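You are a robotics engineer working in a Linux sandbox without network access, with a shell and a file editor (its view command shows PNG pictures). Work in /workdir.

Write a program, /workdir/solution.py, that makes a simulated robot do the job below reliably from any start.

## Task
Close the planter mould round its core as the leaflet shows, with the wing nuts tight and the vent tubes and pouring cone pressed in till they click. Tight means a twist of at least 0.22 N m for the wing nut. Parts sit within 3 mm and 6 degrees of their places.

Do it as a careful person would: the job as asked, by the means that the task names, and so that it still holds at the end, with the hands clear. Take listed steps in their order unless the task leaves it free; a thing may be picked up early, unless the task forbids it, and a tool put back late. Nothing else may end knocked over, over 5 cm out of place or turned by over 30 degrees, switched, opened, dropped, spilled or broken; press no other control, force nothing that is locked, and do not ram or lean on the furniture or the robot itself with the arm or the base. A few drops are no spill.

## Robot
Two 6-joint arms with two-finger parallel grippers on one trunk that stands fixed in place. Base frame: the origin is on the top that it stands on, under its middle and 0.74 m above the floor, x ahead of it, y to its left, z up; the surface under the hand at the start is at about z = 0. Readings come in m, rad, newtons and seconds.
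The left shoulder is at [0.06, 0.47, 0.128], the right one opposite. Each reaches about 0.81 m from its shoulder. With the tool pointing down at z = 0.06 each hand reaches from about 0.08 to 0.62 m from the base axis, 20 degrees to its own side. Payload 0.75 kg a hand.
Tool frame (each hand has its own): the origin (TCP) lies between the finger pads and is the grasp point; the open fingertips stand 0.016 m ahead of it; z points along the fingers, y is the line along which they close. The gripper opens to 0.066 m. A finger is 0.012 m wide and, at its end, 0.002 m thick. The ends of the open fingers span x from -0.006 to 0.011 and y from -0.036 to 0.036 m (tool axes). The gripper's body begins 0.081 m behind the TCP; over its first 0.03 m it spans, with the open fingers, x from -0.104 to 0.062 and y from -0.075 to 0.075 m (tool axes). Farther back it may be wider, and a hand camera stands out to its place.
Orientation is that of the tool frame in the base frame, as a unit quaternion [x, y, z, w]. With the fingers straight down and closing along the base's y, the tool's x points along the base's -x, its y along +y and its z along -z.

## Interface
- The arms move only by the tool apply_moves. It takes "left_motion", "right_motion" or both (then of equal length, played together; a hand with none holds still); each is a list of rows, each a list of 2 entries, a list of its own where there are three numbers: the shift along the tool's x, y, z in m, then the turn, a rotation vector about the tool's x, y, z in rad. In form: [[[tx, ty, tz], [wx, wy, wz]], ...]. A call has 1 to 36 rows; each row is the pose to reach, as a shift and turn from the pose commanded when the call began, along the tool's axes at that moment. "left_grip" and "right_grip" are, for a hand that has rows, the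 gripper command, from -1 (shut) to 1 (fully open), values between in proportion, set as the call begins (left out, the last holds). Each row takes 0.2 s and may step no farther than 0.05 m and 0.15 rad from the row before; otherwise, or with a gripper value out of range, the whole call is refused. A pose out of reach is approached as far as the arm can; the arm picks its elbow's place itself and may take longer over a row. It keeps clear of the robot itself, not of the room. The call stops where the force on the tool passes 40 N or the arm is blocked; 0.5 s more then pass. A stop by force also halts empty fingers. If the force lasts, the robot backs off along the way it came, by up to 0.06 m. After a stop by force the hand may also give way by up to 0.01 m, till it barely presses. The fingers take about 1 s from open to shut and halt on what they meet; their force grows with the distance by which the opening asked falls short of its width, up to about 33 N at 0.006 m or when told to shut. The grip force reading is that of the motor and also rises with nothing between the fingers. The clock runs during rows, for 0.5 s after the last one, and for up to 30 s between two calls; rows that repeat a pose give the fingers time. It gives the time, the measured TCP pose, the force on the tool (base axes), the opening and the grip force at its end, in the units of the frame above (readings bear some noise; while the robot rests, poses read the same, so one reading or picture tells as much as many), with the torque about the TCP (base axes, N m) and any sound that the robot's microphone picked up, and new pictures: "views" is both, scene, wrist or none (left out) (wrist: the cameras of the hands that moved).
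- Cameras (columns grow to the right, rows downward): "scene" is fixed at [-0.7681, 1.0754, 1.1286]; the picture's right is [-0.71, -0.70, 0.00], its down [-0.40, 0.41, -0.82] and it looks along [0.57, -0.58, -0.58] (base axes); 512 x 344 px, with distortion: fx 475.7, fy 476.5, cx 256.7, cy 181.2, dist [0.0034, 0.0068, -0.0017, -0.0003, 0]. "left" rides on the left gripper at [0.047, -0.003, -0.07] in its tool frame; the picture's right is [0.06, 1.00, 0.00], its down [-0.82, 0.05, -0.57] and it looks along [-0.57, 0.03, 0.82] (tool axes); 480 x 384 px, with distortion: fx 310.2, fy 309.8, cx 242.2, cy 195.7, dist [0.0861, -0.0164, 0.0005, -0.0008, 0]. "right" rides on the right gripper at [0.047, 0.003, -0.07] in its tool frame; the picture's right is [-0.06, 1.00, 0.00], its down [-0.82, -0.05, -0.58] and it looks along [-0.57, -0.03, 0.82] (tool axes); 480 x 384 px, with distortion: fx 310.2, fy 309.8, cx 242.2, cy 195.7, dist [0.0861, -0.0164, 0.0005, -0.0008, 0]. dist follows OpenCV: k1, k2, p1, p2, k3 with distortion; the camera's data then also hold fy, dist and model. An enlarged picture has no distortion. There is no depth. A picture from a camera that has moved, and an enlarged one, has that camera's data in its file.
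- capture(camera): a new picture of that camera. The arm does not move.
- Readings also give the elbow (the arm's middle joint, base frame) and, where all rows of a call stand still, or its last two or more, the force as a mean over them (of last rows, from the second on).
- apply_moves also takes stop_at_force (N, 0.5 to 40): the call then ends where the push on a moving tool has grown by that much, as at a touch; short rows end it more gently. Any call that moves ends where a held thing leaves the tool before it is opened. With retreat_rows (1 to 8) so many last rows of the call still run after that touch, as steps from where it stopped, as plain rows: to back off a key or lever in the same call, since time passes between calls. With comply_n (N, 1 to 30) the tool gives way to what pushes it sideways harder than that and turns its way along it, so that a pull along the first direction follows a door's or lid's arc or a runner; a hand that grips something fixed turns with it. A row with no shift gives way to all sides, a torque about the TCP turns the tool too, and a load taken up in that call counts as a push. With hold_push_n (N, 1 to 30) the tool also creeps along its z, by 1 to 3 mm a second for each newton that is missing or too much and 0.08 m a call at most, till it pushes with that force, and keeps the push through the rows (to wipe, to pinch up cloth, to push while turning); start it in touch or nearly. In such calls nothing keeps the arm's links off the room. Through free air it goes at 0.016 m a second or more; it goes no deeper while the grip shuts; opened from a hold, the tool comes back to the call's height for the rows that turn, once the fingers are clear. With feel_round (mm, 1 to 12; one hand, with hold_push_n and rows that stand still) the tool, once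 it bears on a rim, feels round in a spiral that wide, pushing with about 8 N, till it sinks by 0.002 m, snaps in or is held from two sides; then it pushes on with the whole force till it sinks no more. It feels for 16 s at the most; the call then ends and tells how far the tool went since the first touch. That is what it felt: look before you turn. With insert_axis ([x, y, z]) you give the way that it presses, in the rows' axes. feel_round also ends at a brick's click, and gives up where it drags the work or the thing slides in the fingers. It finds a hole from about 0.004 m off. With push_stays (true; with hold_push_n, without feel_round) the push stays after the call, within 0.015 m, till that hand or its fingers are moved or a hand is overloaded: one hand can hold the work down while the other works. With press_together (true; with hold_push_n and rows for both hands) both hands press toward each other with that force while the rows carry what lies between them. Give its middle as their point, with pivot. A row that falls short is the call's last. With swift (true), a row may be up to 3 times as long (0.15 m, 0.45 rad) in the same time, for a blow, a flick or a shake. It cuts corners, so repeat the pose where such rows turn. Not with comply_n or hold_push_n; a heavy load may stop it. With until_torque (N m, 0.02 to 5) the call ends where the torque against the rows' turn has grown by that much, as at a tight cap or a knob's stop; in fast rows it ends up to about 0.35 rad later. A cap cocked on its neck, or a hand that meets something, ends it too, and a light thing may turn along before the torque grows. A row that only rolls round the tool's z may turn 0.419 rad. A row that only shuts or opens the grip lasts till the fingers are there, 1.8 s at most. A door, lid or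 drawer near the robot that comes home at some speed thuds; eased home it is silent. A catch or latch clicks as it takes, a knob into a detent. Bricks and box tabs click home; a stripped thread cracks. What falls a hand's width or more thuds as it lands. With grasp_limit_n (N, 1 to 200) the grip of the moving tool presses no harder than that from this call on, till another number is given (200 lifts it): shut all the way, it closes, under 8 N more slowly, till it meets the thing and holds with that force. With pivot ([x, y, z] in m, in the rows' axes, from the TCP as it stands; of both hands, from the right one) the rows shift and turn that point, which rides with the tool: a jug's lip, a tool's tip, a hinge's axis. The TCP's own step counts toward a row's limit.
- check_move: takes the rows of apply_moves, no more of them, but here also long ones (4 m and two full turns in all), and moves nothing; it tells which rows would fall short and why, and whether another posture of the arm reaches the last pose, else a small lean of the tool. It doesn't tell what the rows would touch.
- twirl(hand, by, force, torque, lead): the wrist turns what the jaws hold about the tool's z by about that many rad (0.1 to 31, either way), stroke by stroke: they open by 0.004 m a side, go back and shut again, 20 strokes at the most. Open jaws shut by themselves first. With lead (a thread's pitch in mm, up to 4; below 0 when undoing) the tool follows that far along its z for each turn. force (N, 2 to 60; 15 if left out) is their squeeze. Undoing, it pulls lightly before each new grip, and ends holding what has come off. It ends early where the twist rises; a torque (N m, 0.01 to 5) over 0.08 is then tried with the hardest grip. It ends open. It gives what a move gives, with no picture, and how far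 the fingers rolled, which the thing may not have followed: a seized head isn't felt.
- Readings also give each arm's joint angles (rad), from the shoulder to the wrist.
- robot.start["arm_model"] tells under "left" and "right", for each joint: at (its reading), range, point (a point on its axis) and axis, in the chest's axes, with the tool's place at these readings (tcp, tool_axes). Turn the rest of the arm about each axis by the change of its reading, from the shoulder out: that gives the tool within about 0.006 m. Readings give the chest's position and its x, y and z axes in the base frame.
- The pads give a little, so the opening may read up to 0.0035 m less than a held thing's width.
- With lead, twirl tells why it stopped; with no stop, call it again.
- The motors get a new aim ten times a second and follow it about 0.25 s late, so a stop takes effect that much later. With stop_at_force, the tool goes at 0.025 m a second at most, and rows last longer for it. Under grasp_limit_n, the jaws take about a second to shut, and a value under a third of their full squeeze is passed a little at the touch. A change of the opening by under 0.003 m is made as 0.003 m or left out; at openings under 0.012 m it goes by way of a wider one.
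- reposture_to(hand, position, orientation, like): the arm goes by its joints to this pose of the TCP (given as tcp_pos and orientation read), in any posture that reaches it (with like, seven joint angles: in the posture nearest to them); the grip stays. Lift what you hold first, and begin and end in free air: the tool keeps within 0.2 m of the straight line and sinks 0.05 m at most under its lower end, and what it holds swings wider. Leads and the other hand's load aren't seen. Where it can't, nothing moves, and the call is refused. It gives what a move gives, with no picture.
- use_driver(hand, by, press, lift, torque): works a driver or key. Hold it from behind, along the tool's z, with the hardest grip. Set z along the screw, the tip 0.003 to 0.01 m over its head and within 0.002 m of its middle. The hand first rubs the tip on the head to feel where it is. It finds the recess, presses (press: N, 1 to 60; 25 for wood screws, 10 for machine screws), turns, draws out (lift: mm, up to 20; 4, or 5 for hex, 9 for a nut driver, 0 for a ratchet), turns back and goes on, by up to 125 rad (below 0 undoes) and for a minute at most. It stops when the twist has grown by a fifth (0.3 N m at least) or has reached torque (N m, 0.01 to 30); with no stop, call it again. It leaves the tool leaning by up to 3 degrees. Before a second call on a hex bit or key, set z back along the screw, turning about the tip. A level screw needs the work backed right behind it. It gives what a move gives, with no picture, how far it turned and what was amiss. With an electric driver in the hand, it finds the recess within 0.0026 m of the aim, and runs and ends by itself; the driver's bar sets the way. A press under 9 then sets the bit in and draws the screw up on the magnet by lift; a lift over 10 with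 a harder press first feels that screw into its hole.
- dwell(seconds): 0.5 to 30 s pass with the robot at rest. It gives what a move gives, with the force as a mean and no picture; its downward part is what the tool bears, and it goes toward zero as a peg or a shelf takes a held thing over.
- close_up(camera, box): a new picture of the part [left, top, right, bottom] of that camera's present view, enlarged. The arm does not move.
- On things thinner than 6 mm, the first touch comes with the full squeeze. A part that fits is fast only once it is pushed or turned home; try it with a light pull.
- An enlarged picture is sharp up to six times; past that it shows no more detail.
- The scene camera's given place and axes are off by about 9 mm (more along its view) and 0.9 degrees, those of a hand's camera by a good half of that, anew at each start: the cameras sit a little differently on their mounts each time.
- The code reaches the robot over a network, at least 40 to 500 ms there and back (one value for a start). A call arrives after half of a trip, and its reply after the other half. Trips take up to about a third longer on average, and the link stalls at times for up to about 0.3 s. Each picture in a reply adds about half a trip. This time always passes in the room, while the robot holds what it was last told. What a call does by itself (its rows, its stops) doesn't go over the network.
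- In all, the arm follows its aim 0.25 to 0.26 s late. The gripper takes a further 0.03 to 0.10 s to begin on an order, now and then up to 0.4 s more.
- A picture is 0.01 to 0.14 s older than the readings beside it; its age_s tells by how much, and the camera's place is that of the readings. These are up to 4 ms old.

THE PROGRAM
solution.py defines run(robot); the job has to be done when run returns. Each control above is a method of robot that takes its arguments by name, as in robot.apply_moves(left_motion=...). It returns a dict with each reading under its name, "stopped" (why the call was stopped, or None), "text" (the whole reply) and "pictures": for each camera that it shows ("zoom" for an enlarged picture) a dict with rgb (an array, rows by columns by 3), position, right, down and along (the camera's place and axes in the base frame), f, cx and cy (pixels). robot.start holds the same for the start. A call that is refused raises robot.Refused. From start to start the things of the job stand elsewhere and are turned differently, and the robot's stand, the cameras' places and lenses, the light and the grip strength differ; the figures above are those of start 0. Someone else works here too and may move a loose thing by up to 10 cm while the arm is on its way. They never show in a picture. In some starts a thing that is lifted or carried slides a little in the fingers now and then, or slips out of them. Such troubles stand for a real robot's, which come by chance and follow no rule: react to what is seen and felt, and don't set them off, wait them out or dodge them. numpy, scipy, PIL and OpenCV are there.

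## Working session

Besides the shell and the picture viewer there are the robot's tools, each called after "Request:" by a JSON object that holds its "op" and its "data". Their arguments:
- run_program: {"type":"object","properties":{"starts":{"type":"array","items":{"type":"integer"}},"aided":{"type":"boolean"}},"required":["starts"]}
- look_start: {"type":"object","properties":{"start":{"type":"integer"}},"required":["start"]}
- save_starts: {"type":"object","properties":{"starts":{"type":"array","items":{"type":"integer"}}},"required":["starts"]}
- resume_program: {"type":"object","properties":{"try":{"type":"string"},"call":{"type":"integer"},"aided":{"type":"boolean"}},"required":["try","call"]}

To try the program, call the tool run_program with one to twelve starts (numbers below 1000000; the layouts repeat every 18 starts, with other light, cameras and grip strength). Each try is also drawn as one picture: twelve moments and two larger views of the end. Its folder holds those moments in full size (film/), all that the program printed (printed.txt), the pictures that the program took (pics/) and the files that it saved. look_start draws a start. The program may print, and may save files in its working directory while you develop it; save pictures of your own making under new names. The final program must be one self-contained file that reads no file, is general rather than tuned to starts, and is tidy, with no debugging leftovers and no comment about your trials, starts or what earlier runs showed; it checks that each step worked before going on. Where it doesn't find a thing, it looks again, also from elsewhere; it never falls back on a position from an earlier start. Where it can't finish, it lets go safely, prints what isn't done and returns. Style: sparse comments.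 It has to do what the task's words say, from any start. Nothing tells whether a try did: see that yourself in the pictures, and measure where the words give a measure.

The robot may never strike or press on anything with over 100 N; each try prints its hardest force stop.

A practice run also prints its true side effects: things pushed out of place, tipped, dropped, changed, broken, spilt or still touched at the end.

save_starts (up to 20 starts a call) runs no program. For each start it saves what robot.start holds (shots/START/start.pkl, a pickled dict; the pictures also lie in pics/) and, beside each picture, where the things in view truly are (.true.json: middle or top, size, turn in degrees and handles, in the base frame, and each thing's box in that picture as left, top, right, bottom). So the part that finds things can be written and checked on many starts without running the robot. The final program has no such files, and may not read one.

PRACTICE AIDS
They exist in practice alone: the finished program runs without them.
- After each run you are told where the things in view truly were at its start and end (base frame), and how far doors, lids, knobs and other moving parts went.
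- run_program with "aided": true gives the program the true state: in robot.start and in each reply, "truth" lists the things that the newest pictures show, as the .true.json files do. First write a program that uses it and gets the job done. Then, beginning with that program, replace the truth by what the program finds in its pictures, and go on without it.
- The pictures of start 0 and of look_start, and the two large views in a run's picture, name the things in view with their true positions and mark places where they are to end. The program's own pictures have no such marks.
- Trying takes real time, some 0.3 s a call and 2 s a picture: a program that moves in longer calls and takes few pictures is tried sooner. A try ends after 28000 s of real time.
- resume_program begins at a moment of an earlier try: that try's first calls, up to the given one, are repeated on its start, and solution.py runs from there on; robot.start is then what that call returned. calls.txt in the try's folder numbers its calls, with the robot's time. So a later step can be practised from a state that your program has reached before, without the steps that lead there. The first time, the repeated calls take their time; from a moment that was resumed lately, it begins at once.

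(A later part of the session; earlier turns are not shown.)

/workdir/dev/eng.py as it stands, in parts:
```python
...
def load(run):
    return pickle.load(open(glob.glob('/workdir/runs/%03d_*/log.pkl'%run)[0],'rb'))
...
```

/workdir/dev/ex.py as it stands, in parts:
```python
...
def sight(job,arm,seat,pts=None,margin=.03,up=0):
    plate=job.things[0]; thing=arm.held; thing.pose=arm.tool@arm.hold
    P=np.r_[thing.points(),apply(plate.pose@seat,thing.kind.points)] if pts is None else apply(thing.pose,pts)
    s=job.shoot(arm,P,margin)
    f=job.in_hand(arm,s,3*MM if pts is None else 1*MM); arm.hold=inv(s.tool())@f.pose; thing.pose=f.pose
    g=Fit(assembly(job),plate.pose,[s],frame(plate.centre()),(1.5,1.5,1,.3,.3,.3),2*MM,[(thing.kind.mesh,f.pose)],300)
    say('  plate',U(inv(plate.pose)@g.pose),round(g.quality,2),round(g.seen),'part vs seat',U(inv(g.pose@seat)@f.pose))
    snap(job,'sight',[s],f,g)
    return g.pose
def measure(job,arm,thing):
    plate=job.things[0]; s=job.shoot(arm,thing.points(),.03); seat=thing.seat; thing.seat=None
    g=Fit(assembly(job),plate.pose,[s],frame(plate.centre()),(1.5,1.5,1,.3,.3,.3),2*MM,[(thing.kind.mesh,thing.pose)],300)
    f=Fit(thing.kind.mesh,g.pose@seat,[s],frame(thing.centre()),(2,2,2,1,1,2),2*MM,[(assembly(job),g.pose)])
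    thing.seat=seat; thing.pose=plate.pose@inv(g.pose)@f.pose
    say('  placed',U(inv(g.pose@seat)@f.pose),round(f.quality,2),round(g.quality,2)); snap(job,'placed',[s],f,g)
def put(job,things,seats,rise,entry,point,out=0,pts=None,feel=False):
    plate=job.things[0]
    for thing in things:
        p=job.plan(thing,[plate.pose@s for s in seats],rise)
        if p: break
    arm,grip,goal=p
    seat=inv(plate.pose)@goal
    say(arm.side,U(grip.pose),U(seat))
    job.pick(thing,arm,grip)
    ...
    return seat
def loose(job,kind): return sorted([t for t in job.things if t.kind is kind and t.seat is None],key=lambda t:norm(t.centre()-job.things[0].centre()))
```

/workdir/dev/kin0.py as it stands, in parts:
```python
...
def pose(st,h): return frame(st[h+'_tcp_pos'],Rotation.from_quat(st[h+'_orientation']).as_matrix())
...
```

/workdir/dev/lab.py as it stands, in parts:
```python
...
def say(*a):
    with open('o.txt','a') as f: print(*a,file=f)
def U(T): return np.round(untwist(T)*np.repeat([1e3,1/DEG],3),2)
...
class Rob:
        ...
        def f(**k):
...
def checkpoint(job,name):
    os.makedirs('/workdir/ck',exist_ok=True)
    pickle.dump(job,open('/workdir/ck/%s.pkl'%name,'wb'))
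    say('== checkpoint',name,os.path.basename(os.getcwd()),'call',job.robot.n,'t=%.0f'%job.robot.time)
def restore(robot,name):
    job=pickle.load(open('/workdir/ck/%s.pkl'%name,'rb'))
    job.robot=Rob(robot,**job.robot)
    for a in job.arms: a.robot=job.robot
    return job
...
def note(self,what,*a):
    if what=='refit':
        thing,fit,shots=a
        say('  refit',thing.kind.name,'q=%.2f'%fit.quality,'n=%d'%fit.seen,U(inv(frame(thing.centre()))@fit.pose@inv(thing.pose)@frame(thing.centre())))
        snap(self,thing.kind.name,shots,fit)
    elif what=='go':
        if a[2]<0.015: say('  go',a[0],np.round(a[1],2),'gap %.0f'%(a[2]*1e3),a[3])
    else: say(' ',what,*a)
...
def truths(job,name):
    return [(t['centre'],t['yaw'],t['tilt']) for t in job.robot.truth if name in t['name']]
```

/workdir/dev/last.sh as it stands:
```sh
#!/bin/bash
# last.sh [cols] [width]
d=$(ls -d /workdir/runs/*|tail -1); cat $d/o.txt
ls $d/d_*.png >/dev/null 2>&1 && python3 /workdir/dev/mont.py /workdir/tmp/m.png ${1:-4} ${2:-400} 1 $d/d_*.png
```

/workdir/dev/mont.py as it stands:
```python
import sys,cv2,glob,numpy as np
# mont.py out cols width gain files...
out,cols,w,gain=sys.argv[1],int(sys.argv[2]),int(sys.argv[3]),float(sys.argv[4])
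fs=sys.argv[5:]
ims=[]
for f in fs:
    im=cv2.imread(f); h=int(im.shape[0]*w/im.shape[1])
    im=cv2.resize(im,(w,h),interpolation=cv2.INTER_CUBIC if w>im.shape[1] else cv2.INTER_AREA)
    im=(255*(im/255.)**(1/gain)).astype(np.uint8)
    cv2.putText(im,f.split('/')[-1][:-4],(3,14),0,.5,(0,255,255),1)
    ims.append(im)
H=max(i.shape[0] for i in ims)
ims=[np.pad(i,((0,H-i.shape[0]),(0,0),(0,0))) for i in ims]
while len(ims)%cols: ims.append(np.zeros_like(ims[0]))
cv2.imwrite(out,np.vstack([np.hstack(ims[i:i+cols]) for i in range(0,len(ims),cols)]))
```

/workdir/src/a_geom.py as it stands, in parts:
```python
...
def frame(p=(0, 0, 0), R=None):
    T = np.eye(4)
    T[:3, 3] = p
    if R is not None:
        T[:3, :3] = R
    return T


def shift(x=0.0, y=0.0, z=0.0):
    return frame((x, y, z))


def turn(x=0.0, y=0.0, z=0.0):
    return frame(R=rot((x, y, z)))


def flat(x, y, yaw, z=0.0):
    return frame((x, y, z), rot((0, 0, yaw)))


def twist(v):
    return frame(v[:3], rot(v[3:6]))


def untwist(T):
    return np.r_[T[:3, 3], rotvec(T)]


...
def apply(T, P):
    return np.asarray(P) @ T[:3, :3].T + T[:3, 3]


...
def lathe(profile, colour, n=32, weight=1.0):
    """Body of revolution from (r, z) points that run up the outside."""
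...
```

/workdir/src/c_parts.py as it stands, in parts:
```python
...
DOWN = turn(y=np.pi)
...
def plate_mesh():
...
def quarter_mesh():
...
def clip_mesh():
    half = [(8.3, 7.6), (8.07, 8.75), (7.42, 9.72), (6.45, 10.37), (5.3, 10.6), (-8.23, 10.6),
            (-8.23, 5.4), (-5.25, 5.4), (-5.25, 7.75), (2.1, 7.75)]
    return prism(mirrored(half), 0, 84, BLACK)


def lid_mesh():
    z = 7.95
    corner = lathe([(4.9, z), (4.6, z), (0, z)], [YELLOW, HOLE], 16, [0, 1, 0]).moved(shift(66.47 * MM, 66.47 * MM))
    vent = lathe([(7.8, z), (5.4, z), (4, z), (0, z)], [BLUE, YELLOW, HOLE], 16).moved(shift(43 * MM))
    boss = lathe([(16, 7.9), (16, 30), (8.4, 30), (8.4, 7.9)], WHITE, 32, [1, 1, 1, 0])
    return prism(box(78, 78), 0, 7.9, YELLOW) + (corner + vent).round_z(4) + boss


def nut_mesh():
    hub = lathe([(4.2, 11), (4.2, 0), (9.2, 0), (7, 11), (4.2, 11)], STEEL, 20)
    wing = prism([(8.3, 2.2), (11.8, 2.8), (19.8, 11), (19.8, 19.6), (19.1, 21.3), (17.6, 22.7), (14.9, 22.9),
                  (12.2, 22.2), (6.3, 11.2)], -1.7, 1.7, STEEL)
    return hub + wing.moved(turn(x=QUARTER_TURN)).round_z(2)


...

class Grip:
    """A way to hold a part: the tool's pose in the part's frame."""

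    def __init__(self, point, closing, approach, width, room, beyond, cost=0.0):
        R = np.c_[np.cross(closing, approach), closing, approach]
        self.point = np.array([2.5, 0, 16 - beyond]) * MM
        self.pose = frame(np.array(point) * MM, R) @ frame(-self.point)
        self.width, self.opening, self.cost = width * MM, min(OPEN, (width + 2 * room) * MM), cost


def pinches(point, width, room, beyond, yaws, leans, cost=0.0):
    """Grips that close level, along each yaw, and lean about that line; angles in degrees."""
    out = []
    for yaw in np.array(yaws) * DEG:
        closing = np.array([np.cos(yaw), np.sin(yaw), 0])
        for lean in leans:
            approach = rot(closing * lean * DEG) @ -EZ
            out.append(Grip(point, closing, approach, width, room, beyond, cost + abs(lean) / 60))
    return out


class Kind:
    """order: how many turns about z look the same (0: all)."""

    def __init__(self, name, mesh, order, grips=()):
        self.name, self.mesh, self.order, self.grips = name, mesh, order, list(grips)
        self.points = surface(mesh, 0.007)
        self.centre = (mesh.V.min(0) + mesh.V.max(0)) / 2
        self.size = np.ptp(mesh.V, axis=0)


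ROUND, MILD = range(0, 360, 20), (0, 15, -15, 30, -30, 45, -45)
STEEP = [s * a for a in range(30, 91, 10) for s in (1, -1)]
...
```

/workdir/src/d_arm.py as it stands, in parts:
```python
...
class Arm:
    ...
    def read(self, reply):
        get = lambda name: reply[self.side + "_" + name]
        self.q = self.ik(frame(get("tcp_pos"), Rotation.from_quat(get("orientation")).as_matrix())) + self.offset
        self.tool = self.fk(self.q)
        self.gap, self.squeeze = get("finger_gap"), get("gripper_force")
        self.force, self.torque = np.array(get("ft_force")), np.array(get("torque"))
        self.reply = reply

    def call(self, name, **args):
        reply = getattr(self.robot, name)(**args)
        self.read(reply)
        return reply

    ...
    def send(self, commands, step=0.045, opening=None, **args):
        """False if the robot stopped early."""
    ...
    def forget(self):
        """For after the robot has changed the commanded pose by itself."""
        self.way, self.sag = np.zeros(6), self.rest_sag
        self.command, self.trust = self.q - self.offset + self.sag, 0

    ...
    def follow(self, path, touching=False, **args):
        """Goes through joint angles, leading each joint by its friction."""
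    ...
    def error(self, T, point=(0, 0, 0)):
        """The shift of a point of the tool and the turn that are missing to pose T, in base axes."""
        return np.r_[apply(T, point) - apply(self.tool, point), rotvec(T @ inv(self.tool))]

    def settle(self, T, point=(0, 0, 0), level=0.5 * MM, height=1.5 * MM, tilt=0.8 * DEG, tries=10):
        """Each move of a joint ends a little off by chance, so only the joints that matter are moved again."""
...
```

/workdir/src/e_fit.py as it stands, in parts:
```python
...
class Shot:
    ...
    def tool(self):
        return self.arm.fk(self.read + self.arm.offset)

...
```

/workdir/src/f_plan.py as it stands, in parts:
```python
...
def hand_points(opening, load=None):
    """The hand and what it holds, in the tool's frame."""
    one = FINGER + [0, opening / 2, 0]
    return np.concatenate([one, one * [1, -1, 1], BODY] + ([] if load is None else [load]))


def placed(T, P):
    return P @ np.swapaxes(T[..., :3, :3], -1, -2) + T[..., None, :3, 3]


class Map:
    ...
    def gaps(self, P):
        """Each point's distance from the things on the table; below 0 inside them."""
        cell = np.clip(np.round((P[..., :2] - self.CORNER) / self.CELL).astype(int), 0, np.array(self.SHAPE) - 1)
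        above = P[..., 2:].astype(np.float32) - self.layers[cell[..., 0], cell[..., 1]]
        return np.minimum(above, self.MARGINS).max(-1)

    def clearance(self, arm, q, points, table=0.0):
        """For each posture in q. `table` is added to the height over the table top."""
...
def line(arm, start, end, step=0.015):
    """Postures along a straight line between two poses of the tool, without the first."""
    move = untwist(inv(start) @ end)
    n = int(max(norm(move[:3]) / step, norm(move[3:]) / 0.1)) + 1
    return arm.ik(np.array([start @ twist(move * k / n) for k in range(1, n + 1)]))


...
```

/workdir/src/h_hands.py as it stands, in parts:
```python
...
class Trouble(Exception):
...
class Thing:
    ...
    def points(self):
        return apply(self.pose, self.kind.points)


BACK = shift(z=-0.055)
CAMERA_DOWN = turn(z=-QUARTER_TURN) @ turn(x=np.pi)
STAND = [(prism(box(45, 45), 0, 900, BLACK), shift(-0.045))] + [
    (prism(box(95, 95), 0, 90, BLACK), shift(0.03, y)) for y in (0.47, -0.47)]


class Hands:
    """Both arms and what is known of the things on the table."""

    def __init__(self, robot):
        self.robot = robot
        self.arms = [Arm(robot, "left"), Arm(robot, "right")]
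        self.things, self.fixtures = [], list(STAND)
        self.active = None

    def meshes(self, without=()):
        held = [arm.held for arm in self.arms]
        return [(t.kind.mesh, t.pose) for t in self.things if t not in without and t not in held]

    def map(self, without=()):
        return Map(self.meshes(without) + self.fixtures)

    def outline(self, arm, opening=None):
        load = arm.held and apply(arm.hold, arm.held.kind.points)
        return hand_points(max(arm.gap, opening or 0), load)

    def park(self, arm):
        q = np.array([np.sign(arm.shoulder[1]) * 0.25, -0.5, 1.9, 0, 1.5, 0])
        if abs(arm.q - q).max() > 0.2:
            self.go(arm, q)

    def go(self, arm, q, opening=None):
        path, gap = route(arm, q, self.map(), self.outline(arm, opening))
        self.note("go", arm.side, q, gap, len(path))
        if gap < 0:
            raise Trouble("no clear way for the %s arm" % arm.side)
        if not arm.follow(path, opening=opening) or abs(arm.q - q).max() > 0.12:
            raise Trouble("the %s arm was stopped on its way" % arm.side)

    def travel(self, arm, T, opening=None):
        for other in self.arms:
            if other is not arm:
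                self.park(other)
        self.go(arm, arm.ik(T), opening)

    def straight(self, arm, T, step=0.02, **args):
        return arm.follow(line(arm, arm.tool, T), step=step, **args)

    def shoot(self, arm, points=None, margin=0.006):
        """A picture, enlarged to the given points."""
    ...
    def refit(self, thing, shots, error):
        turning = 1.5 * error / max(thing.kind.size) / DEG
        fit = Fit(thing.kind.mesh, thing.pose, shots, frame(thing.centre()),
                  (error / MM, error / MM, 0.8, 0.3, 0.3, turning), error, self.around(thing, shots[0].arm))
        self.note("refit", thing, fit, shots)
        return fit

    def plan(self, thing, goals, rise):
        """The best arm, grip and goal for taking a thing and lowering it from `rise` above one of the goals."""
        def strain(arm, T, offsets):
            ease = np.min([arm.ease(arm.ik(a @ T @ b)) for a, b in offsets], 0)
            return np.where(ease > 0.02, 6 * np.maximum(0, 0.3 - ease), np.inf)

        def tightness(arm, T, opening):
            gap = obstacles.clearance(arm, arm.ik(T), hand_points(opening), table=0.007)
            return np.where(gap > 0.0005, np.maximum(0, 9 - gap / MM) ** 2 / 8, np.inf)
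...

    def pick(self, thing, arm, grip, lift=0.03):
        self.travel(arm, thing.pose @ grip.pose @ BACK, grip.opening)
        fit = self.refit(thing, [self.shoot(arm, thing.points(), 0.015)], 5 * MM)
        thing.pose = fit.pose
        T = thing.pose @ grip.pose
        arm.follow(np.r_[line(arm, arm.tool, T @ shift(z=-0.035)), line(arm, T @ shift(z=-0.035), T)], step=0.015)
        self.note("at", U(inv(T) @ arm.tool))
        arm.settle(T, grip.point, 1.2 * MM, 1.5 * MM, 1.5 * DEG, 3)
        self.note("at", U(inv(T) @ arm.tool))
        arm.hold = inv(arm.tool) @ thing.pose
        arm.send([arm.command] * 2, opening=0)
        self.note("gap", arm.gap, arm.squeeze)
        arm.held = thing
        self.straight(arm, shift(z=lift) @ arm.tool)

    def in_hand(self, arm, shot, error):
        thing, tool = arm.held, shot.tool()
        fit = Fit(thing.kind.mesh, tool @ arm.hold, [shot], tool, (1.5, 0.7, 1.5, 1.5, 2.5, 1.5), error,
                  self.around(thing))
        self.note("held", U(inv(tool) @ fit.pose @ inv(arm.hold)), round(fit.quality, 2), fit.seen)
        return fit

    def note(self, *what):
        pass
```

View /workdir/tmp/m.png

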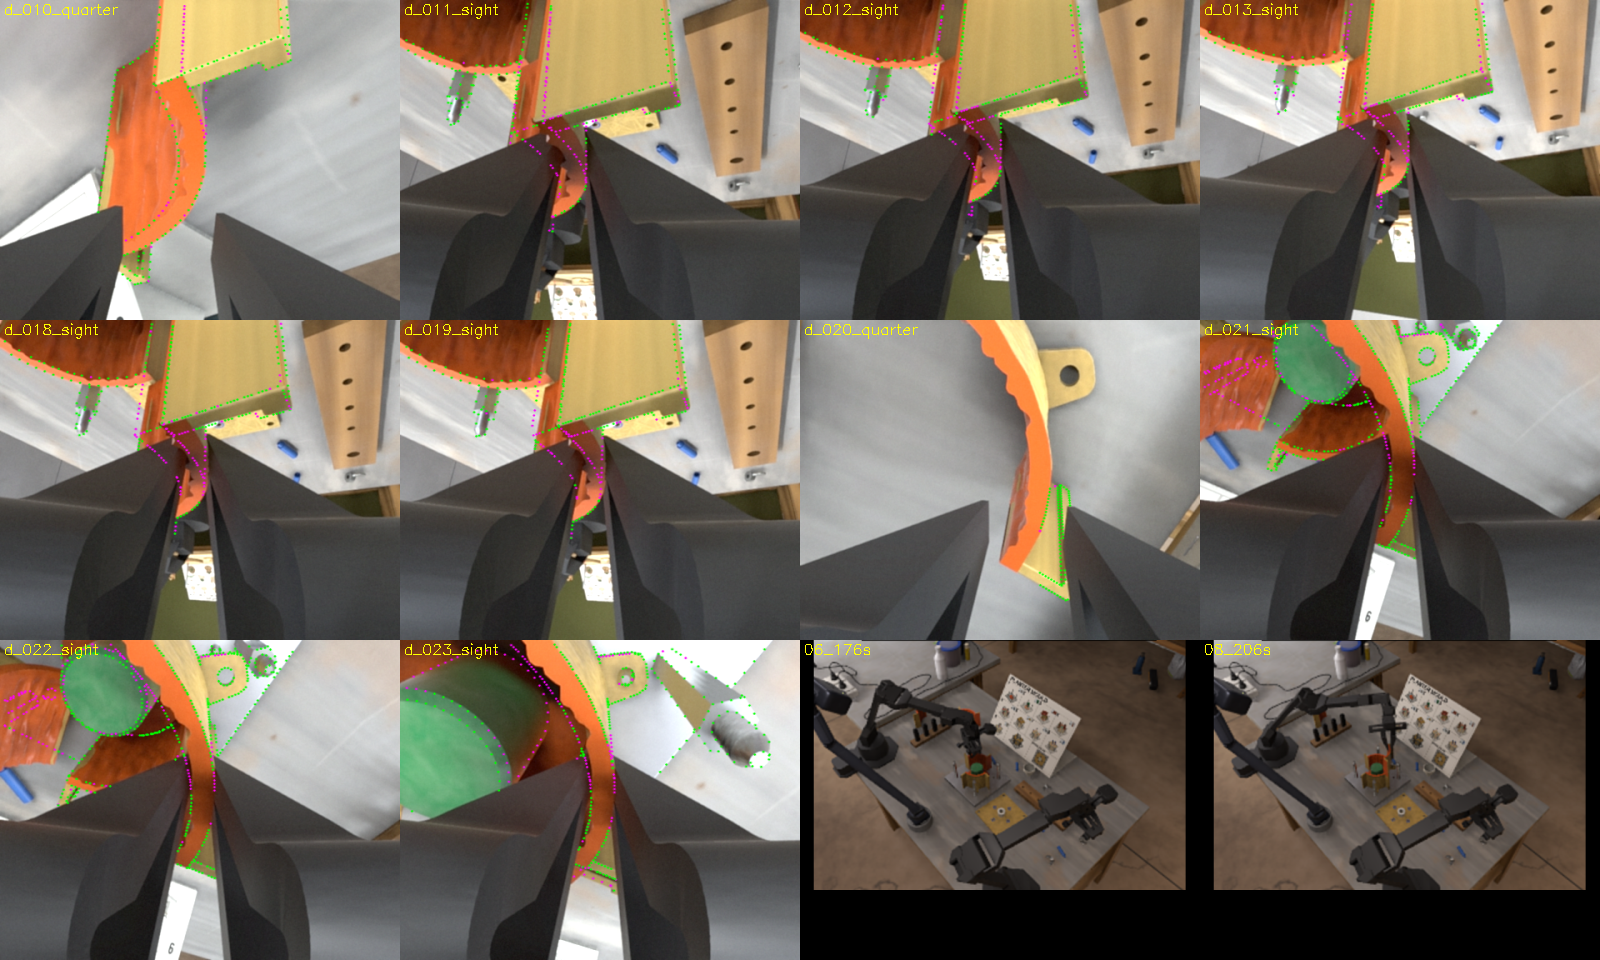

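```bash
cd /workdir; python3 - <<'EOF'
p='/workdir/src/c_parts.py'; s=open(p).read()
a=s.index("class Grip"); b=s.index("class Kind")
s=s[:a]+'''class Grip:
    """A way to hold a part: the tool's pose in the part's frame.

    The fingers close level along `yaw`; a positive `lean` brings the camera over the part. Angles in degrees.
    `cost` says how poorly the camera then sees the part go in.
    """

    def __init__(self, point, yaw, lean, width, room, beyond, cost=0.0):
        self.point = np.array([2.5, 0, 16 - beyond]) * MM
        self.pose = (frame(np.array(point) * MM) @ turn(z=(yaw - 90) * DEG) @ DOWN @ turn(y=lean * DEG)
                     @ frame(-self.point))
        self.width, self.opening, self.cost = width * MM, min(OPEN, (width + 2 * room) * MM), cost


def pinches(point, yaws, leans, width, room, beyond):
    return [Grip(point, yaw, lean, width, room, beyond, cost) for yaw in yaws for lean, cost in leans.items()]


def wall_grips():
    costs = {(0, 0): 0, (0, 15): 0.2, (15, 0): 0.5, (15, 15): 0.3, (15, 28): 1.2, (28, 15): 1.5, (28, 28): 2,
             (-15, 0): 1.5, (-15, -10): 2.5, (-30, 0): 8}
    return [Grip((58.5 * np.cos(a * DEG), side * 58.5 * np.sin(a * DEG), 77), side * a + 90 - side * 90, lean, 7, 5, 4,
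                 cost) for (lean, a), cost in costs.items() for side in (1, -1)]


'''+s[b:]
a=s.index("ROUND, MILD")
s=s[:a]+'''ROUND = range(0, 360, 20)
MILD = {0: 0, 15: 0.2, 30: 0.8, -15: 1, -30: 3}
SIDEWAYS = {90: 0.3, 75: 0, 60: 0, 50: 0.3, 40: 1, -50: 3, -60: 3, -75: 3, -90: 3}

PLATE = Kind("plate", plate_mesh(), 4)
CORE = Kind("core", lathe([(0, 0), (28.4, 0), (26, 66), (23.5, 69), (0, 69)], GREEN, 32), 0,
            pinches((0, 0, 54), ROUND, MILD, 53, 7, 4))
QUARTER = Kind("quarter", quarter_mesh(), 1, wall_grips())
CLIP = Kind("clip", clip_mesh(), 1,
            pinches((0, 0, 73), (90, 270), {0: 0, 15: 0, 30: 0.5, 45: 1, -15: 3, -30: 8}, 21.2, 5, 4)
            + pinches((0, 0, 73), (0, 180), {0: 1, 15: 1, 30: 1.5, 45: 2}, 16.5, 5, 4))
LID = Kind("lid", lid_mesh(), 4, pinches((0, 0, 18), ROUND, MILD, 32, 8, 4))
NUT = Kind("wing nut", nut_mesh(), 2, pinches((0, 0, 15), (0, 180), SIDEWAYS, 39.6, 7, 5))
TUBE = Kind("vent tube", lathe([(3, 10), (3, 0), (3.01, 0), (3.75, 1.5), (3.75, 7.07), (6.35, 7.07), (6.35, 49),
                                (4, 49), (4, 30)], BLUE, 20, [0, 0.3, 1, 1, 1, 1, 1, 0.3, 0]), 0,
            pinches((0, 0, 36), (0, 180), SIDEWAYS, 12.7, 7, 3.5))
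CONE = Kind("pouring cone", lathe([(0, 0), (7, 0), (8.26, 2), (8.26, 15.4), (14.05, 15.4), (14.05, 19.5), (26, 41.2),
                                   (26, 55.2), (24.3, 55.2), (24.3, 41.2), (5, 19.5)], WHITE, 32,
                                  [0, 1, 1, 1, 1, 1, 1, 1, 1, 0, 0]), 0,
            pinches((0, 0, 46), ROUND, MILD, 52, 7, 3))
'''
open(p,'w').write(s)

p='/workdir/src/f_plan.py'; s=open(p).read()
s+='''

BACK = shift(z=-0.055)


def cheapest(options, surcharge):
    """Of (cost, ...) tuples, the one that is cheapest with its surcharge; None if none is finite."""
    best = None
    for option in sorted((o for o in options if o[0] < np.inf), key=lambda o: o[0])[:400]:
        if best and option[0] >= best[0]:
            break
        cost = option[0] + surcharge(*option[1:])
        if cost < (best[0] if best else np.inf):
            best = (cost,) + option[1:]
    return best


class Planner:
    """Chooses the arm, the grip and the end pose for bringing a part from one place to another."""

    def __init__(self, arms, kind, obstacles):
        self.arms, self.kind, self.obstacles = arms, kind, obstacles

    @staticmethod
    def strain(arm, tools):
        ease = np.min([arm.ease(arm.ik(T)) for T in tools], 0)
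        return np.where(ease > 0.02, 6 * np.maximum(0, 0.3 - ease), np.inf)

    def tightness(self, arm, grip, tools):
        gap = self.obstacles.clearance(arm, arm.ik(np.array(tools)), hand_points(grip.opening), table=0.006).min()
        return max(0, 9 - gap / MM) ** 2 / 10 if gap > 0.0005 else np.inf

    def on_table(self, arm, grip, poses):
        T = poses @ grip.pose
        cost = 2 * (1 + T[..., 2, 2]) + self.strain(arm, [T, T @ BACK, shift(z=0.06) @ T])
        return np.where((T[..., 2, 2] < -0.55) & (abs(T[..., 2, 1]) < 0.2), cost, np.inf)

    def room_on_table(self, arm, grip, pose):
        return self.tightness(arm, grip, [pose @ grip.pose, pose @ grip.pose @ BACK])

    def takes(self, pose):
        options = [(self.on_table(arm, grip, pose), arm, grip) for arm in self.arms for grip in self.kind.grips]
        options = [(c + self.room_on_table(arm, grip, pose), arm, grip) for c, arm, grip in options if c < np.inf]
        return sorted((o for o in options if o[0] < np.inf), key=lambda o: o[0])

    def end(self, arm, grip, goals, rise, near=None):
        """The cheapest of the goals for this grip, to be come at from `rise` above."""
        T = goals @ grip.pose
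        costs = grip.cost + self.strain(arm, [T, shift(z=rise / 2) @ T, shift(z=rise) @ T])
        if near is not None:
            costs = costs + 0.1 * abs(arm.ik(T) - near).max(1)
        return cheapest(zip(costs, goals), lambda goal: self.tightness(arm, grip, [goal @ grip.pose]))

    def direct(self, takes, pose, goals, rise):
        ends = {}

        def surcharge(arm, grip):
            ends[arm, grip] = self.end(arm, grip, goals, rise, arm.ik(pose @ grip.pose))
            return ends[arm, grip][0] - grip.cost if ends[arm, grip] else np.inf

        best = cheapest([(c + grip.cost, arm, grip) for c, arm, grip in takes], surcharge)
        return best and best + (ends[best[1:]][1],)

    def spots(self, rests):
        """Poses at which the part could be put down in the open."""
        grid = np.mgrid[0.1:0.56:0.03, -0.5:0.5:0.03].reshape(2, -1).T
        grid = grid[self.obstacles.gaps(np.c_[grid, np.zeros(len(grid))]) > 0.025]
        poses = np.array([flat(x, y, yaw * DEG) @ rest for x, y in grid for yaw in range(0, 360, 30) for rest in rests])
        return poses[self.obstacles.gaps(placed(poses, self.kind.points[::len(self.kind.points) // 30])).min(1) > 0.025]

    def relay(self, takes, goals, rise, rests):
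        """A place on the table from which the part can be taken in a better way."""
        ends = [(self.end(arm, grip, goals, rise), arm, grip) for arm in self.arms for grip in self.kind.grips]
        ends = sorted(((end[0], arm, grip) for end, arm, grip in ends if end), key=lambda o: o[0])
        spots, legs = self.spots(rests), (takes[:14], ends[:14])
        if not (takes and ends and len(spots)):
            return None
        first, second = (np.array([c + self.on_table(arm, grip, spots) for c, arm, grip in leg]) for leg in legs)
        first += 0.5 * norm(spots[:, :2, 3] - goals[0, :2, 3], axis=1)
        options = [(first[i, k] + second[j, k], legs[0][i][1:], legs[1][j][1:], spots[k])
                   for k, (i, j) in enumerate(zip(first.argmin(0), second.argmin(0)))]
        best = cheapest(options, lambda a, b, spot: self.room_on_table(*a, spot) + self.room_on_table(*b, spot))
        return best and (best[0], *best[1], best[3])
'''
open(p,'w').write(s)

p='/workdir/src/h_hands.py'; s=open(p).read()
s=s.replace("BACK = shift(z=-0.055)\n","")
a=s.index("    def plan(self"); b=s.index("    def in_hand(")
s=s[:a]+'''    def pick(self, thing, arm, grip, lift=0.03):
        self.travel(arm, thing.pose @ grip.pose @ BACK, grip.opening)
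        fit = self.refit(thing, [self.shoot(arm, thing.points(), 0.015)], 5 * MM)
        thing.pose = fit.pose
        T = thing.pose @ grip.pose
        arm.follow(np.r_[line(arm, arm.tool, T @ shift(z=-0.035)), line(arm, T @ shift(z=-0.035), T)], step=0.015)
        self.note("at", U(inv(T) @ arm.tool))
        arm.call("dwell", seconds=0.5)
        self.note("at", U(inv(T) @ arm.tool))
        arm.settle(T, grip.point, 1.5 * MM, 2 * MM, 1.5 * DEG, 3)
        self.note("at", U(inv(T) @ arm.tool))
        arm.hold = inv(grip.pose @ twist(untwist(inv(T) @ arm.tool) * [1, 0, 1, 0, 1, 0]))
        arm.send([arm.command] * 2, opening=0)
        self.note("gap", arm.gap, arm.squeeze)
        arm.held = thing
        self.straight(arm, shift(z=lift) @ arm.tool)

    def set_down(self, arm, grip, pose):
        thing = arm.held
        self.travel(arm, shift(z=0.015) @ pose @ inv(arm.hold))
        shot = self.shoot(arm, apply(arm.tool @ arm.hold, thing.kind.points), 0.02)
        arm.hold = inv(shot.tool()) @ self.in_hand(arm, shot, 3 * MM).pose
        T = pose @ inv(arm.hold)
        self.straight(arm, shift(z=0.004) @ T, 0.008)
        self.straight(arm, shift(z=-0.003) @ T, 0.004, touching=True)
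        self.note("down", np.round(arm.error(T) * 1e3, 1))
        arm.send([arm.command] * 2, opening=grip.opening)
        arm.held, thing.pose = None, pose
        self.straight(arm, arm.tool @ BACK)

'''+s[b:]
open(p,'w').write(s)

p='/workdir/dev/ex.py'; s=open(p).read()
a=s.index("def put("); b=s.index("def loose")
s=s[:a]+'''def fetch(job,things,goals,rise,rests=None):
    goals=np.array(goals)
    for attempt in range(2):
        t0=time.time(); plans=[]
        for thing in things:
            pl=Planner(job.arms,thing.kind,job.map([thing])); takes=pl.takes(thing.pose); d=pl.direct(takes,thing.pose,goals,rise)
            plans.append((d[0] if d else 99,thing,pl,takes,d))
        say('  direct',[round(p[0],1) for p in plans],'%.1fs'%(time.time()-t0))
        c,thing,pl,takes,d=min(plans,key=lambda p:p[0])
        if c<4 or attempt: break
        r=pl.relay(takes,goals,rise,rests or [frame(-thing.kind.centre*[1,1,0])]); say('  relay',r and (r[0],r[1].side,U(r[3])),'%.1fs'%(time.time()-t0))
        if not r or r[0]+3>c: break
        job.pick(thing,r[1],r[2]); job.set_down(r[1],r[2],r[3])
    _,arm,grip,goal=d
    say(thing.kind.name,arm.side,'grip',np.round(grip.pose[:3,3]*1e3),np.round(grip.pose[:3,2],2),grip.cost,'goal',U(inv(job.things[0].pose)@goal))
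    job.pick(thing,arm,grip)
    return thing,arm,grip,goal
def push(arm,n,feel=None,rows=2,**k):
    z0=arm.tool
    if feel: k['feel_round']=feel
    r=arm.call('apply_moves',**{arm.side+'_motion':[[[0,0,0],[0,0,0]]]*rows},hold_push_n=n,insert_axis=(arm.tool[:3,:3].T@-EZ).tolist(),**k)
    say('  push',n,feel,np.round((arm.tool[:3,3]-z0[:3,3])*1e3,1),arm.force,'t=%.1f'%r['time_s']); arm.forget()
def put(job,things,seats,rise,entry,point,out=0,pts=None,feel=False):
    plate=job.things[0]
    thing,arm,grip,goal=fetch(job,things,[plate.pose@s for s in seats],rise)
    seat=inv(plate.pose)@goal
    top=seat@shift(x=out,z=entry)
    job.travel(arm,shift(z=.012)@plate.pose@top@inv(arm.hold))
    M=sight(job,arm,top)
    for k in range(3):
        T=M@top@inv(arm.hold); P=apply(arm.hold,point)
        job.straight(arm,shift(z=.004)@T,step=.01)
        ok=arm.settle(shift(z=.004)@T,P,.7*MM,2*MM,.6*DEG,4); say('  settle',ok,np.round(arm.error(T,P)*1e3,1))
        M=sight(job,arm,top,pts); T=M@top@inv(arm.hold)
        if feel: push(arm,10,3); e=arm.error(shift(z=-.01)@T,P)
        else: arm.follow(line(arm,T,shift(z=-.010)@T),step=.004,touching=True); e=arm.error(shift(z=-.01)@T,P); say('  in',np.round(e*1e3,1),arm.force)
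        if e[2]>-.005: break
        M=sight(job,arm,top,pts)
    else: raise Trouble('jam')
    T=M@seat@inv(arm.hold)
    if entry>.03 and arm.error(T)[2]<-.03:
        job.straight(arm,T@arm.hold@shift(x=out/2,z=.02)@inv(arm.hold),touching=True); say('  low',np.round(arm.error(T,P)*1e3,1),arm.force)
    arm.follow(line(arm,shift(z=min(.012,-arm.error(T)[2]))@T,shift(z=-.003)@T),step=.006,touching=True); say('  down',np.round(arm.error(T,P)*1e3,1),arm.force)
    sight(job,arm,seat)
    arm.send([arm.command]*2,opening=grip.opening); arm.held=None; thing.pose=plate.pose@seat; thing.seat=seat
    job.straight(arm,shift(z=.05)@arm.tool)
    measure(job,arm,thing); thing.pose=plate.pose@seat
    say(truths(job,thing.kind.name))
    return seat
'''+s[b:]
s=s.replace("'part vs seat',U(inv(g.pose@seat)@f.pose))","'part vs seat',U(inv(g.pose@seat@O)@f.pose@O))").replace("    s=job.shoot(arm,P,margin)","    s=job.shoot(arm,P,margin); O=frame(thing.kind.centre*[1,1,0])")
s=s.replace("say('  placed',U(inv(g.pose@seat)@f.pose)","O=frame(thing.kind.centre); say('  placed',U(inv(g.pose@seat@O)@f.pose@O)")
open(p,'w').write(s)
p='/workdir/dev/lab.py'; s=open(p).read()
s=s.replace("    def note","    def note").replace("elif what=='go':\n        if a[2]<0.015","elif what=='go':\n        if a[2]<0.012")
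open(p,'w').write(s)
EOF
cd dev; python3 -c "
from lab import *
for g in QUARTER.grips[:8]+NUT.grips[:2]: print(g.cost, np.round(g.pose[:3,3]*1e3), np.round(apply(g.pose,[.047,0,-.07])*1e3), g.pose[:3,1])
"
```

```text
0 [58. -2. 89.] [ 58.  45. 159.] [1. 0. 0.]
0 [58.  2. 89.] [ 58. -45. 159.] [-1.  0.  0.]
0.2 [57. 13. 89.] [ 45.  58. 159.] [0.9659 0.2588 0.    ]
0.2 [ 57. -13.  89.] [ 45. -58. 159.] [-0.9659  0.2588  0.    ]
0.5 [58. -6. 88.] [ 58.  22. 168.] [1. 0. 0.]
0.5 [58.  6. 88.] [ 58. -22. 168.] [-1.  0.  0.]
0.3 [58. 10. 88.] [ 51.  36. 168.] [0.9659 0.2588 0.    ]
0.3 [ 58. -10.  88.] [ 51. -36. 168.] [-0.9659  0.2588  0.    ]
0.3 [  0. -11.  12.] [  0. -81.  60.] [1. 0. 0.]
0 [  0. -11.  15.] [  0. -67.  79.] [1. 0. 0.]
```

```bash
cd /workdir; python3 - <<'EOF'
p='/workdir/src/c_parts.py'; s=open(p).read()
a=s.index("    return [Grip((58.5"); b=s.index("class Kind")
s=s[:a]+'''    grips = []
    for (lean, aside), cost in costs.items():
        for a, flip in ((-aside, 0), (aside, 180)):
            grips.append(Grip((58.5 * np.cos(a * DEG), 58.5 * np.sin(a * DEG), 77), a + flip, lean, 7, 5, 4, cost))
    return grips


'''+s[b:]
open(p,'w').write(s)
EOF
cat > solution.py <<'EOF'
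import sys; sys.path.insert(0,'/workdir/dev')
from ex import *
@guarded
def run(robot,box):
    job=restore(robot,'q2_14'); box.append(job)
    for t in job.things:
        if t.seat is not None: t.pose=job.things[0].pose@t.seat
    S=lambda *A:[turn(z=a*DEG)@shift(z=.018) for a in A]
    put(job,loose(job,QUARTER),S(45),.12,.09,(.06,0,0),.002)
    put(job,loose(job,QUARTER),S(225),.12,.09,(.06,0,0),.002,feel=True)
    checkpoint(job,'q4_14')
EOF
```

```text
(no output)
```

Request:
{"op": "resume_program", "data": {"try": "023_start14", "call": 116, "aided": true}}

```text
start 14: the program ran to its end; ended at 295 s after 66 calls; force stops 0; side effects: none; picture: runs/024_start14/film.png
truly, at the start (base frame, m): mould plate middle [0.31, 0.008, 0.063], turned -90.0 degrees; mould core middle [0.5, 0.069, 0.035], turned 166.0 degrees; mould quarter middle [0.344, 0.511, 0.045], turned 125.0 degrees; flange clip middle [0.247, 0.384, 0.047], turned 90.0 degrees; mould quarter middle [0.335, 0.284, 0.045], turned 125.0 degrees; flange clip middle [0.299, 0.384, 0.047], turned 90.0 degrees; mould quarter middle [0.445, 0.174, 0.045], turned -114.0 degrees; flange clip middle [0.351, 0.384, 0.047], turned 90.0 degrees; mould quarter middle [0.525, 0.322, 0.045], turned 26.0 degrees; flange clip middle [0.403, 0.384, 0.047], turned 90.0 degrees; mould lid middle [0.265, -0.198, 0.015], turned -94.0 degrees; wing nut middle [0.22, -0.31, 0.009], turned 176.0 degrees; vent tube middle [0.438, 0.05, 0.007], turned 73.0 degrees; wing nut middle [0.419, -0.5, 0.009], turned 51.0 degrees; vent tube middle [0.319, -0.477, 0.007], turned 73.0 degrees; wing nut middle [0.263, -0.47, 0.009], turned -113.0 degrees
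truly, at the end (base frame, m): mould plate middle [0.31, 0.008, 0.063], turned -90.0 degrees; mould core middle [0.31, 0.008, 0.058], turned 174.0 degrees; mould quarter middle [0.267, 0.051, 0.063], turned 136.0 degrees; flange clip middle [0.247, 0.384, 0.047], turned 90.0 degrees; mould quarter middle [0.353, 0.052, 0.063], turned 46.0 degrees; flange clip middle [0.299, 0.384, 0.047], turned 90.0 degrees; mould quarter middle [0.267, -0.035, 0.063], turned -135.0 degrees; flange clip middle [0.351, 0.384, 0.047], turned 90.0 degrees; mould quarter middle [0.355, -0.034, 0.075], turned -45.0 degrees; flange clip middle [0.403, 0.384, 0.047], turned 90.0 degrees; mould lid middle [0.265, -0.198, 0.015], turned -94.0 degrees; vent tube middle [0.438, 0.05, 0.007], turned 73.0 degrees; wing nut middle [0.419, -0.5, 0.009], turned 51.0 degrees; vent tube middle [0.319, -0.477, 0.007], turned 73.0 degrees; wing nut middle [0.263, -0.47, 0.009], turned -113.0 degrees; vent tube middle [0.49, -0.059, 0.007], turned 48.0 degrees
```

```bash
cd /workdir; dev/last.sh 5 320
```

```text
  direct [np.float64(8.4), np.float64(9.1)] 0.2s
  relay (np.float64(1.4704118734314926), 'left', array([220.97, -50.  ,   0.  ,   0.  ,   0.  , 180.  ])) 0.3s
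  refit quarter q=0.77 n=166 [ 0.78  3.41  0.77 -0.43  0.3   0.51]
  at [-0.81 -1.3  -4.88  0.59  0.31 -0.12]
  at [-0.95 -1.26 -4.48  0.59  0.31 -0.12]
  at [-1.4   0.99  0.89 -0.54  0.2   0.12]
  gap 0.0054 25.0
  held [-1.07 -1.03 -0.1  -0.23  0.24 -0.59] 0.75 177.7
  down [-0.4 -0.1  0.7  0.2  5.  -0.7]
  direct [np.float64(1.7), np.float64(9.1)] 0.1s
quarter right grip [ 55. -20.  88.] [ 0.07  0.25 -0.97] 0.3 goal [ 0. -0. 18.  0. -0. 45.]
  refit quarter q=0.77 n=132 [-1.03  3.35  0.11 -0.1  -0.18 -0.82]
  at [-3.05 -2.09  7.17 -0.16  0.89  0.65]
  at [-3.   -1.89  7.17 -0.25  0.82  0.65]
  at [-0.45 -0.32  3.26 -0.37  0.52  0.04]
  gap 0.0059 24.9
  held [-1.73  0.69  1.08 -0.17  0.54 -1.11] 0.78 161.5
  plate [ 0.68  0.03  0.19 -0.07  0.07  0.04] 0.69 228 part vs seat [ 1.44 -1.91 12.92  0.59 -0.93  1.04]
  settle False [-1.2 -0.6 -5.9 -3.2  4.7  0.4]
  held [-0.89  0.07  0.56 -0.15  0.54  0.44] 0.74 161.5
  plate [ 0.45 -0.04  0.39 -0.1   0.02  0.05] 0.7 230 part vs seat [ 1.86  1.    5.24  0.98 -0.08 -0.53]
  in [ 3.1 -1.8  1.4 -3.9 -5.3 -3.6] [-1.6 -0.8  1.7]
  low [  0.7   2.4 -18.8   3.2  -4.7   3.7] [0.3 0.7 3.5]
  down [ -4.   -1.9 -10.  -20.   14.6   6.3] [ 0.   2.9 15.9]
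  held [-0.49 -0.11  0.32 -0.78 -0.05  0.03] 0.71 164.2
  plate [ 0.63 -0.51 -0.26 -0.17 -0.18 -0.21] 0.61 246 part vs seat [ 3.8   4.05 10.57  1.31 -0.3  -0.39]
  placed [ 0.92  1.03  3.43  2.46 -2.88  0.27] 0.64 0.62
[([0.344, 0.511, 0.045], 125.0, 0), ([0.353, 0.051, 0.063], 46.0, 0), ([0.267, -0.035, 0.063], -136.0, 0), ([0.355, -0.034, 0.075], -45.0, 4)]
  direct [np.float64(0.6)] 0.1s
quarter left grip [ 55. -20.  88.] [ 0.07  0.25 -0.97] 0.3 goal [   0.   -0.   18.    0.    0. -135.]
  refit quarter q=0.84 n=158 [-0.29  1.58  0.23 -0.31  0.18 -0.21]
  at [-0.71 -6.36 -2.57  1.42 -0.02 -0.08]
  at [-0.67 -6.42 -2.25  1.42 -0.02 -0.08]
  at [ 0.49 -2.73  0.54  0.3   0.38 -0.14]
  gap 0.0059 24.7
  held [-1.3   0.9   0.01 -0.72 -0.01 -1.09] 0.77 151.2
  plate [ 0.01 -0.57  0.9  -0.16  0.03  0.11] 0.54 220 part vs seat [ 5.06 -1.09 13.36 -0.93 -1.    0.75]
  settle False [  0.7  -0.9   4.4 -21.7  -2.5   1. ]
  held [-0.49  0.02  0.32 -0.19  0.28  0.27] 0.77 163.29999999999998
  plate [ 0.06 -0.34  0.55 -0.16  0.05 -0.04] 0.55 222 part vs seat [ 1.67 -0.42 -4.17 -0.43 -1.13 -0.29]
  push 10 3 [  2.    0.9 -70. ] [-1.  -0.8  1.9] t=290.5
  down [-0.1 -0.   1.1  4.1 -8.4 -4.9] [ 4.5 -3.3 13.1]
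  held [-0.37  0.09  0.41  0.08  0.5   0.14] 0.73 144.29999999999998
  plate [-0.17  0.57  0.13 -0.15 -0.09  0.08] 0.67 152 part vs seat [ 0.59  0.43 -0.94  0.95 -0.27  0.01]
  placed [ 0.67  0.07 -0.51  0.24  0.26  0.42] 0.81 0.68
[([0.267, 0.051, 0.063], 136.0, 0), ([0.353, 0.052, 0.063], 46.0, 0), ([0.267, -0.035, 0.063], -135.0, 0), ([0.355, -0.034, 0.075], -45.0, 4)]
== checkpoint q4_14 024_start14 call 182 t=295
calls 182 sim 295 wall 133 in calls 130 cpu 4
```

```bash
cd /workdir/tmp; cat > t.py <<'EOF'
import sys; sys.path.insert(0,'/workdir/dev')
from lab import *
L=[x for x in load(21)]+[x for x in load(22) if x[0]<=77]+[x for x in load(23) if x[0]<=116]+load(24)
class R: pass
r=R(); r.start=pickle.load(open('/workdir/shots/14/start.pkl','rb'))
for h in ('left','right'):
    a=Arm(r,h); C=a.tool; prev=a.q; pq=a.q
    for n,name,k,o in L:
        if name!='apply_moves' or h+'_motion' not in k: continue
        if 'hold_push_n' in k: break
        rows=k[h+'_motion']; qs=[a.ik(C@twist(np.r_[x[0],x[1]])) for x in rows]
        C=C@twist(np.r_[rows[-1][0],rows[-1][1]]); c=a.ik(C); a.read(o)
        if n>116 or (h=='left' and 54<n<78): print(h[0],n,'%2d'%len(rows),'dc',' '.join('%5d'%v for v in (c-prev)*1e3),'| dq',' '.join('%5d'%v for v in (a.q-pq)*1e3),'| c-q',' '.join('%4d'%v for v in (c-a.q)*1e3))
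        prev=c; pq=a.q
EOF
python3 t.py
```

```text
l 57 17 dc -1071   966  -475   218  -723  -390 | dq -1073   968  -492   232  -707  -401 | c-q    3    1   14   -9  -10   -2
l 59  6 dc    21   142   -97     9   -60   -11 | dq    23   142   -79     6   -63   -16 | c-q    2    1   -4   -6   -7    2
l 60  3 dc     0     0     0   -18    10    16 | dq     0     4    -7    -4     2     6 | c-q    2   -3    3  -19    0   12
l 61  3 dc     0     0     0    -1    10     2 | dq     0     0     0    -7    20     5 | c-q    2   -3    4  -14   -8    9
l 62  2 dc     0     0     0     0     0     0 | dq     0     0     0    -2     2     1 | c-q    1   -3    5  -12  -11    7
l 63  3 dc     0   -43   -60   -18    85    21 | dq     0   -17   -42   -10    77    15 | c-q    2  -30  -12  -21   -3   14
l 64 12 dc  -439  -160   217   289   154  -714 | dq  -440  -187   201   275   160  -699 | c-q    3   -3    3   -6   -9    0
l 66  3 dc     0     8    26    19   -37   -23 | dq     0    11    19    17   -33   -15 | c-q    3   -6    9   -5  -13   -8
l 67  3 dc     0   -16     0     1     0    -7 | dq     0    -1    13     6   -15   -18 | c-q    3  -21   -3  -10    2    1
l 68  3 dc     0    -6     0     5     0    -5 | dq     0     0    -1     5    10    -3 | c-q    2  -28   -2  -10   -8    0
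l 69  3 dc     0    -2     0   -14   -12    11 | dq     0    -3     0    -1   -15    -4 | c-q    3  -27   -3  -23   -5   16
l 70  3 dc     0     0     0     0     3     0 | dq     0     0     0    -8     6     0 | c-q    3  -28   -2  -14   -8   16
l 71  3 dc     0    -2     0    11     0     2 | dq     0     0     0     9     2     5 | c-q    2  -30   -3  -12  -11   13
l 73  4 dc     0    49    40    19   -54   -36 | dq     0    25    29    21   -53   -28 | c-q    3   -7    8  -15  -12    4
l 75  2 dc     0     0     0     0     0     0 | dq     0     0     0     1    -3    -2 | c-q    4   -7    9  -16   -8    7
l 76  5 dc     0   -74  -109   -55   128    88 | dq     0   -54   -89   -52   121    82 | c-q    3  -27  -10  -18   -1   13
l 117 20 dc   669     1    91    12   -37 -1682 | dq   670   -31    83     2   -39 -1673 | c-q    4    4    2   -4    2   -2
l 119  6 dc    10    41   121     0  -155     0 | dq     9    40   116     0  -152    -2 | c-q    5    6    7   -3    0    0
l 121  3 dc     0     2     0   -24     0    13 | dq     1     5     1   -23     0     6 | c-q    3    3    5   -4    0    5
l 122  3 dc     0     1     0    14     0     0 | dq     0     1     5     6     0     0 | c-q    3    4    0    3    0    6
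l 123  3 dc     0     0     0     2    -8     0 | dq     0     2    -1     5     1     3 | c-q    3    2    1    0   -9    2
l 124  2 dc     0     0     0     0     0     0 | dq     0    -1     2     0    -9     0 | c-q    3    3   -1    0    0    1
l 125  4 dc     0   -40   -74     0    85     0 | dq     0   -12   -68     2    84     0 | c-q    3  -24   -7   -2    0    1
l 126 32 dc  -727   -54  -661    12   459  1682 | dq  -730   -79  -655    27   458  1674 | c-q    6    0  -13  -16    1    9
l 127 12 dc  -359   263   366     5  -355   834 | dq  -354   297   347     5  -350   836 | c-q    1  -33    5  -17   -2    7
l 129  3 dc     9    -6    39   -23   -42    14 | dq     3    -1    27   -15   -34    12 | c-q    7  -38   17  -24  -10   10
l 130  3 dc     0    -1    20    -2   -23     0 | dq     0   -12    22    -1   -23     0 | c-q    7  -27   15  -25  -10    9
l 131  2 dc     0     0     0     0     0     0 | dq     0     1     7    -4    -9     1 | c-q    7  -29    7  -21    0    8
l 132  5 dc     0   -12  -176     0   171     0 | dq     0   -16  -141     0   157     1 | c-q    7  -25  -28  -20   13    7
l 133 23 dc  1623 -1168  1052     0  -107  -214 | dq  1639 -1200  1032   -33  -103  -188 | c-q   -8    6   -8   13    9  -18
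l 160  5 dc   -71   619  -146     0    39  -159 | dq   -70   614  -134     2    37  -164 | c-q   -8   11  -19   10   11  -14
l 162  6 dc     0    30   176   -39  -179    16 | dq    -6    36   147   -36  -169     6 | c-q   -1    5    8    7    0   -3
l 164  3 dc     0     0     1    14     0   -10 | dq     0     3     0     8     0    -2 | c-q   -1    1   10   13    0  -11
l 165  3 dc     0     0     1     8     0     0 | dq     0     1     7    12    -4    -4 | c-q   -1    0    4    9    5   -7
l 166  3 dc     0   -15     0     4     3     6 | dq     0    -2     0    -1     3     1 | c-q    0  -12    4   15    5   -2
l 167  2 dc     0     0     0     0     0     0 | dq     0    -2     0     2     5     1 | c-q   -1  -10    3   13    0   -4
l 168  4 dc     0   -42   -72     0   102   -10 | dq     0   -44   -55     3    93    -9 | c-q   -1   -8  -14    9    8   -5
l 169 18 dc -1140   313  -730  -237   189 -1334 | dq -1145   306  -749  -211   201 -1350 | c-q    3   -2    5  -15   -3   10
l 171  3 dc     7     0    33    -4   -40    27 | dq     0     4    23     1   -35    23 | c-q   11   -6   15  -21   -8   13
l 172  3 dc     0     0     0     0     2    -4 | dq     1    -1    11    -2    -7     0 | c-q    9   -5    3  -18    2    9
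l 173  3 dc     0     0   -20     0     0     3 | dq     0     1   -13     0     5     0 | c-q    9   -7   -3  -18   -3   12
l 174  3 dc     0    18     0     0     0     1 | dq     0    17     0     0    -1     6 | c-q    9   -5   -3  -17   -2    7
l 175  3 dc     0   -24    18     0     0    -7 | dq     0    -4    11     0    -5     0 | c-q    9  -26    3  -18    3    0
r 134 18 dc  1587  1134  -904    -7   301    25 | dq  1573  1142  -886   -11   295    20 | c-q   -3   -5  -20   16   12    3
r 136  5 dc     4   -40   205     9  -185    19 | dq     0    -9   187     7  -172    28 | c-q    0  -36   -1   18    0   -6
r 138  3 dc    -1    -5     0     0    15   -13 | dq    -6    -2     4     0    13   -10 | c-q    4  -40   -6   18    2   -8
r 139  3 dc     4    -7     0     0   -13    11 | dq     7    -8     0    -2    -8     1 | c-q    2  -39   -5   20   -2    1
r 140  3 dc     0    -2     0     9     0     0 | dq     1    -3     4     6    -6     1 | c-q    1  -38  -10   23    3    0
r 141  2 dc     0     0     0     0     0     0 | dq     0    -5     2     6    -2     0 | c-q    1  -32  -13   17    6    0
r 142  3 dc     0   -24   -80     0    86     0 | dq     0   -16   -73    -2    86     0 | c-q    1  -40  -21   20    6    0
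r 143 25 dc  -299  -209    67  -156  -344 -2648 | dq  -285  -216    50  -160  -330 -2644 | c-q  -12  -33   -3   23   -8   -4
r 145  2 dc    -7    26     8    20   -12    12 | dq    -9     0     9    21   -14     8 | c-q  -10   -8   -4   22   -6    0
r 146  3 dc     0     4     0   -11     0     1 | dq     0     0     5    -6    -8     3 | c-q   -9   -4  -10   17    0   -2
r 147  3 dc     0     1     0     9     0     0 | dq     0     3    -1     1     2     4 | c-q   -9   -7   -8   25   -1   -6
r 148  3 dc     0     2     0     0     0    -9 | dq     0    -1     4     4    -2    -5 | c-q   -8   -3  -13   21    0  -10
r 149  3 dc     0     1   -14    -6     0     0 | dq     0     6   -11    -5     5     0 | c-q   -9   -9  -16   20   -4  -10
r 151  6 dc     0    12    44    16   -25    -9 | dq     0    10    34    16   -32    -8 | c-q   -9   -6   -6   20    2  -11
r 152  5 dc     0    26   160   -17  -185    36 | dq     0    25   160   -13  -177    29 | c-q   -8   -6   -5   16   -4   -4
r 153  6 dc     0    20    46    -3   -66     8 | dq     0     1    34    -9   -64    12 | c-q   -7   12    6   22   -5   -8
r 155  2 dc     0     0     0     0     0     0 | dq     0    16    14     0    -8     1 | c-q   -7   -4   -7   22    3  -10
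r 156  5 dc     0   -56  -127     9   149   -22 | dq    -1   -33  -110    11   148   -19 | c-q   -5  -27  -24   20    4  -13
r 158 25 dc  -798  -550   349    84   210  1606 | dq  -790  -570   324    89   212  1591 | c-q  -13   -7    0   14    2    2
r 159 11 dc  -486  -331   251    45    71   984 | dq  -489  -337   244    54    72   982 | c-q  -11   -1    7    6    1    3
```

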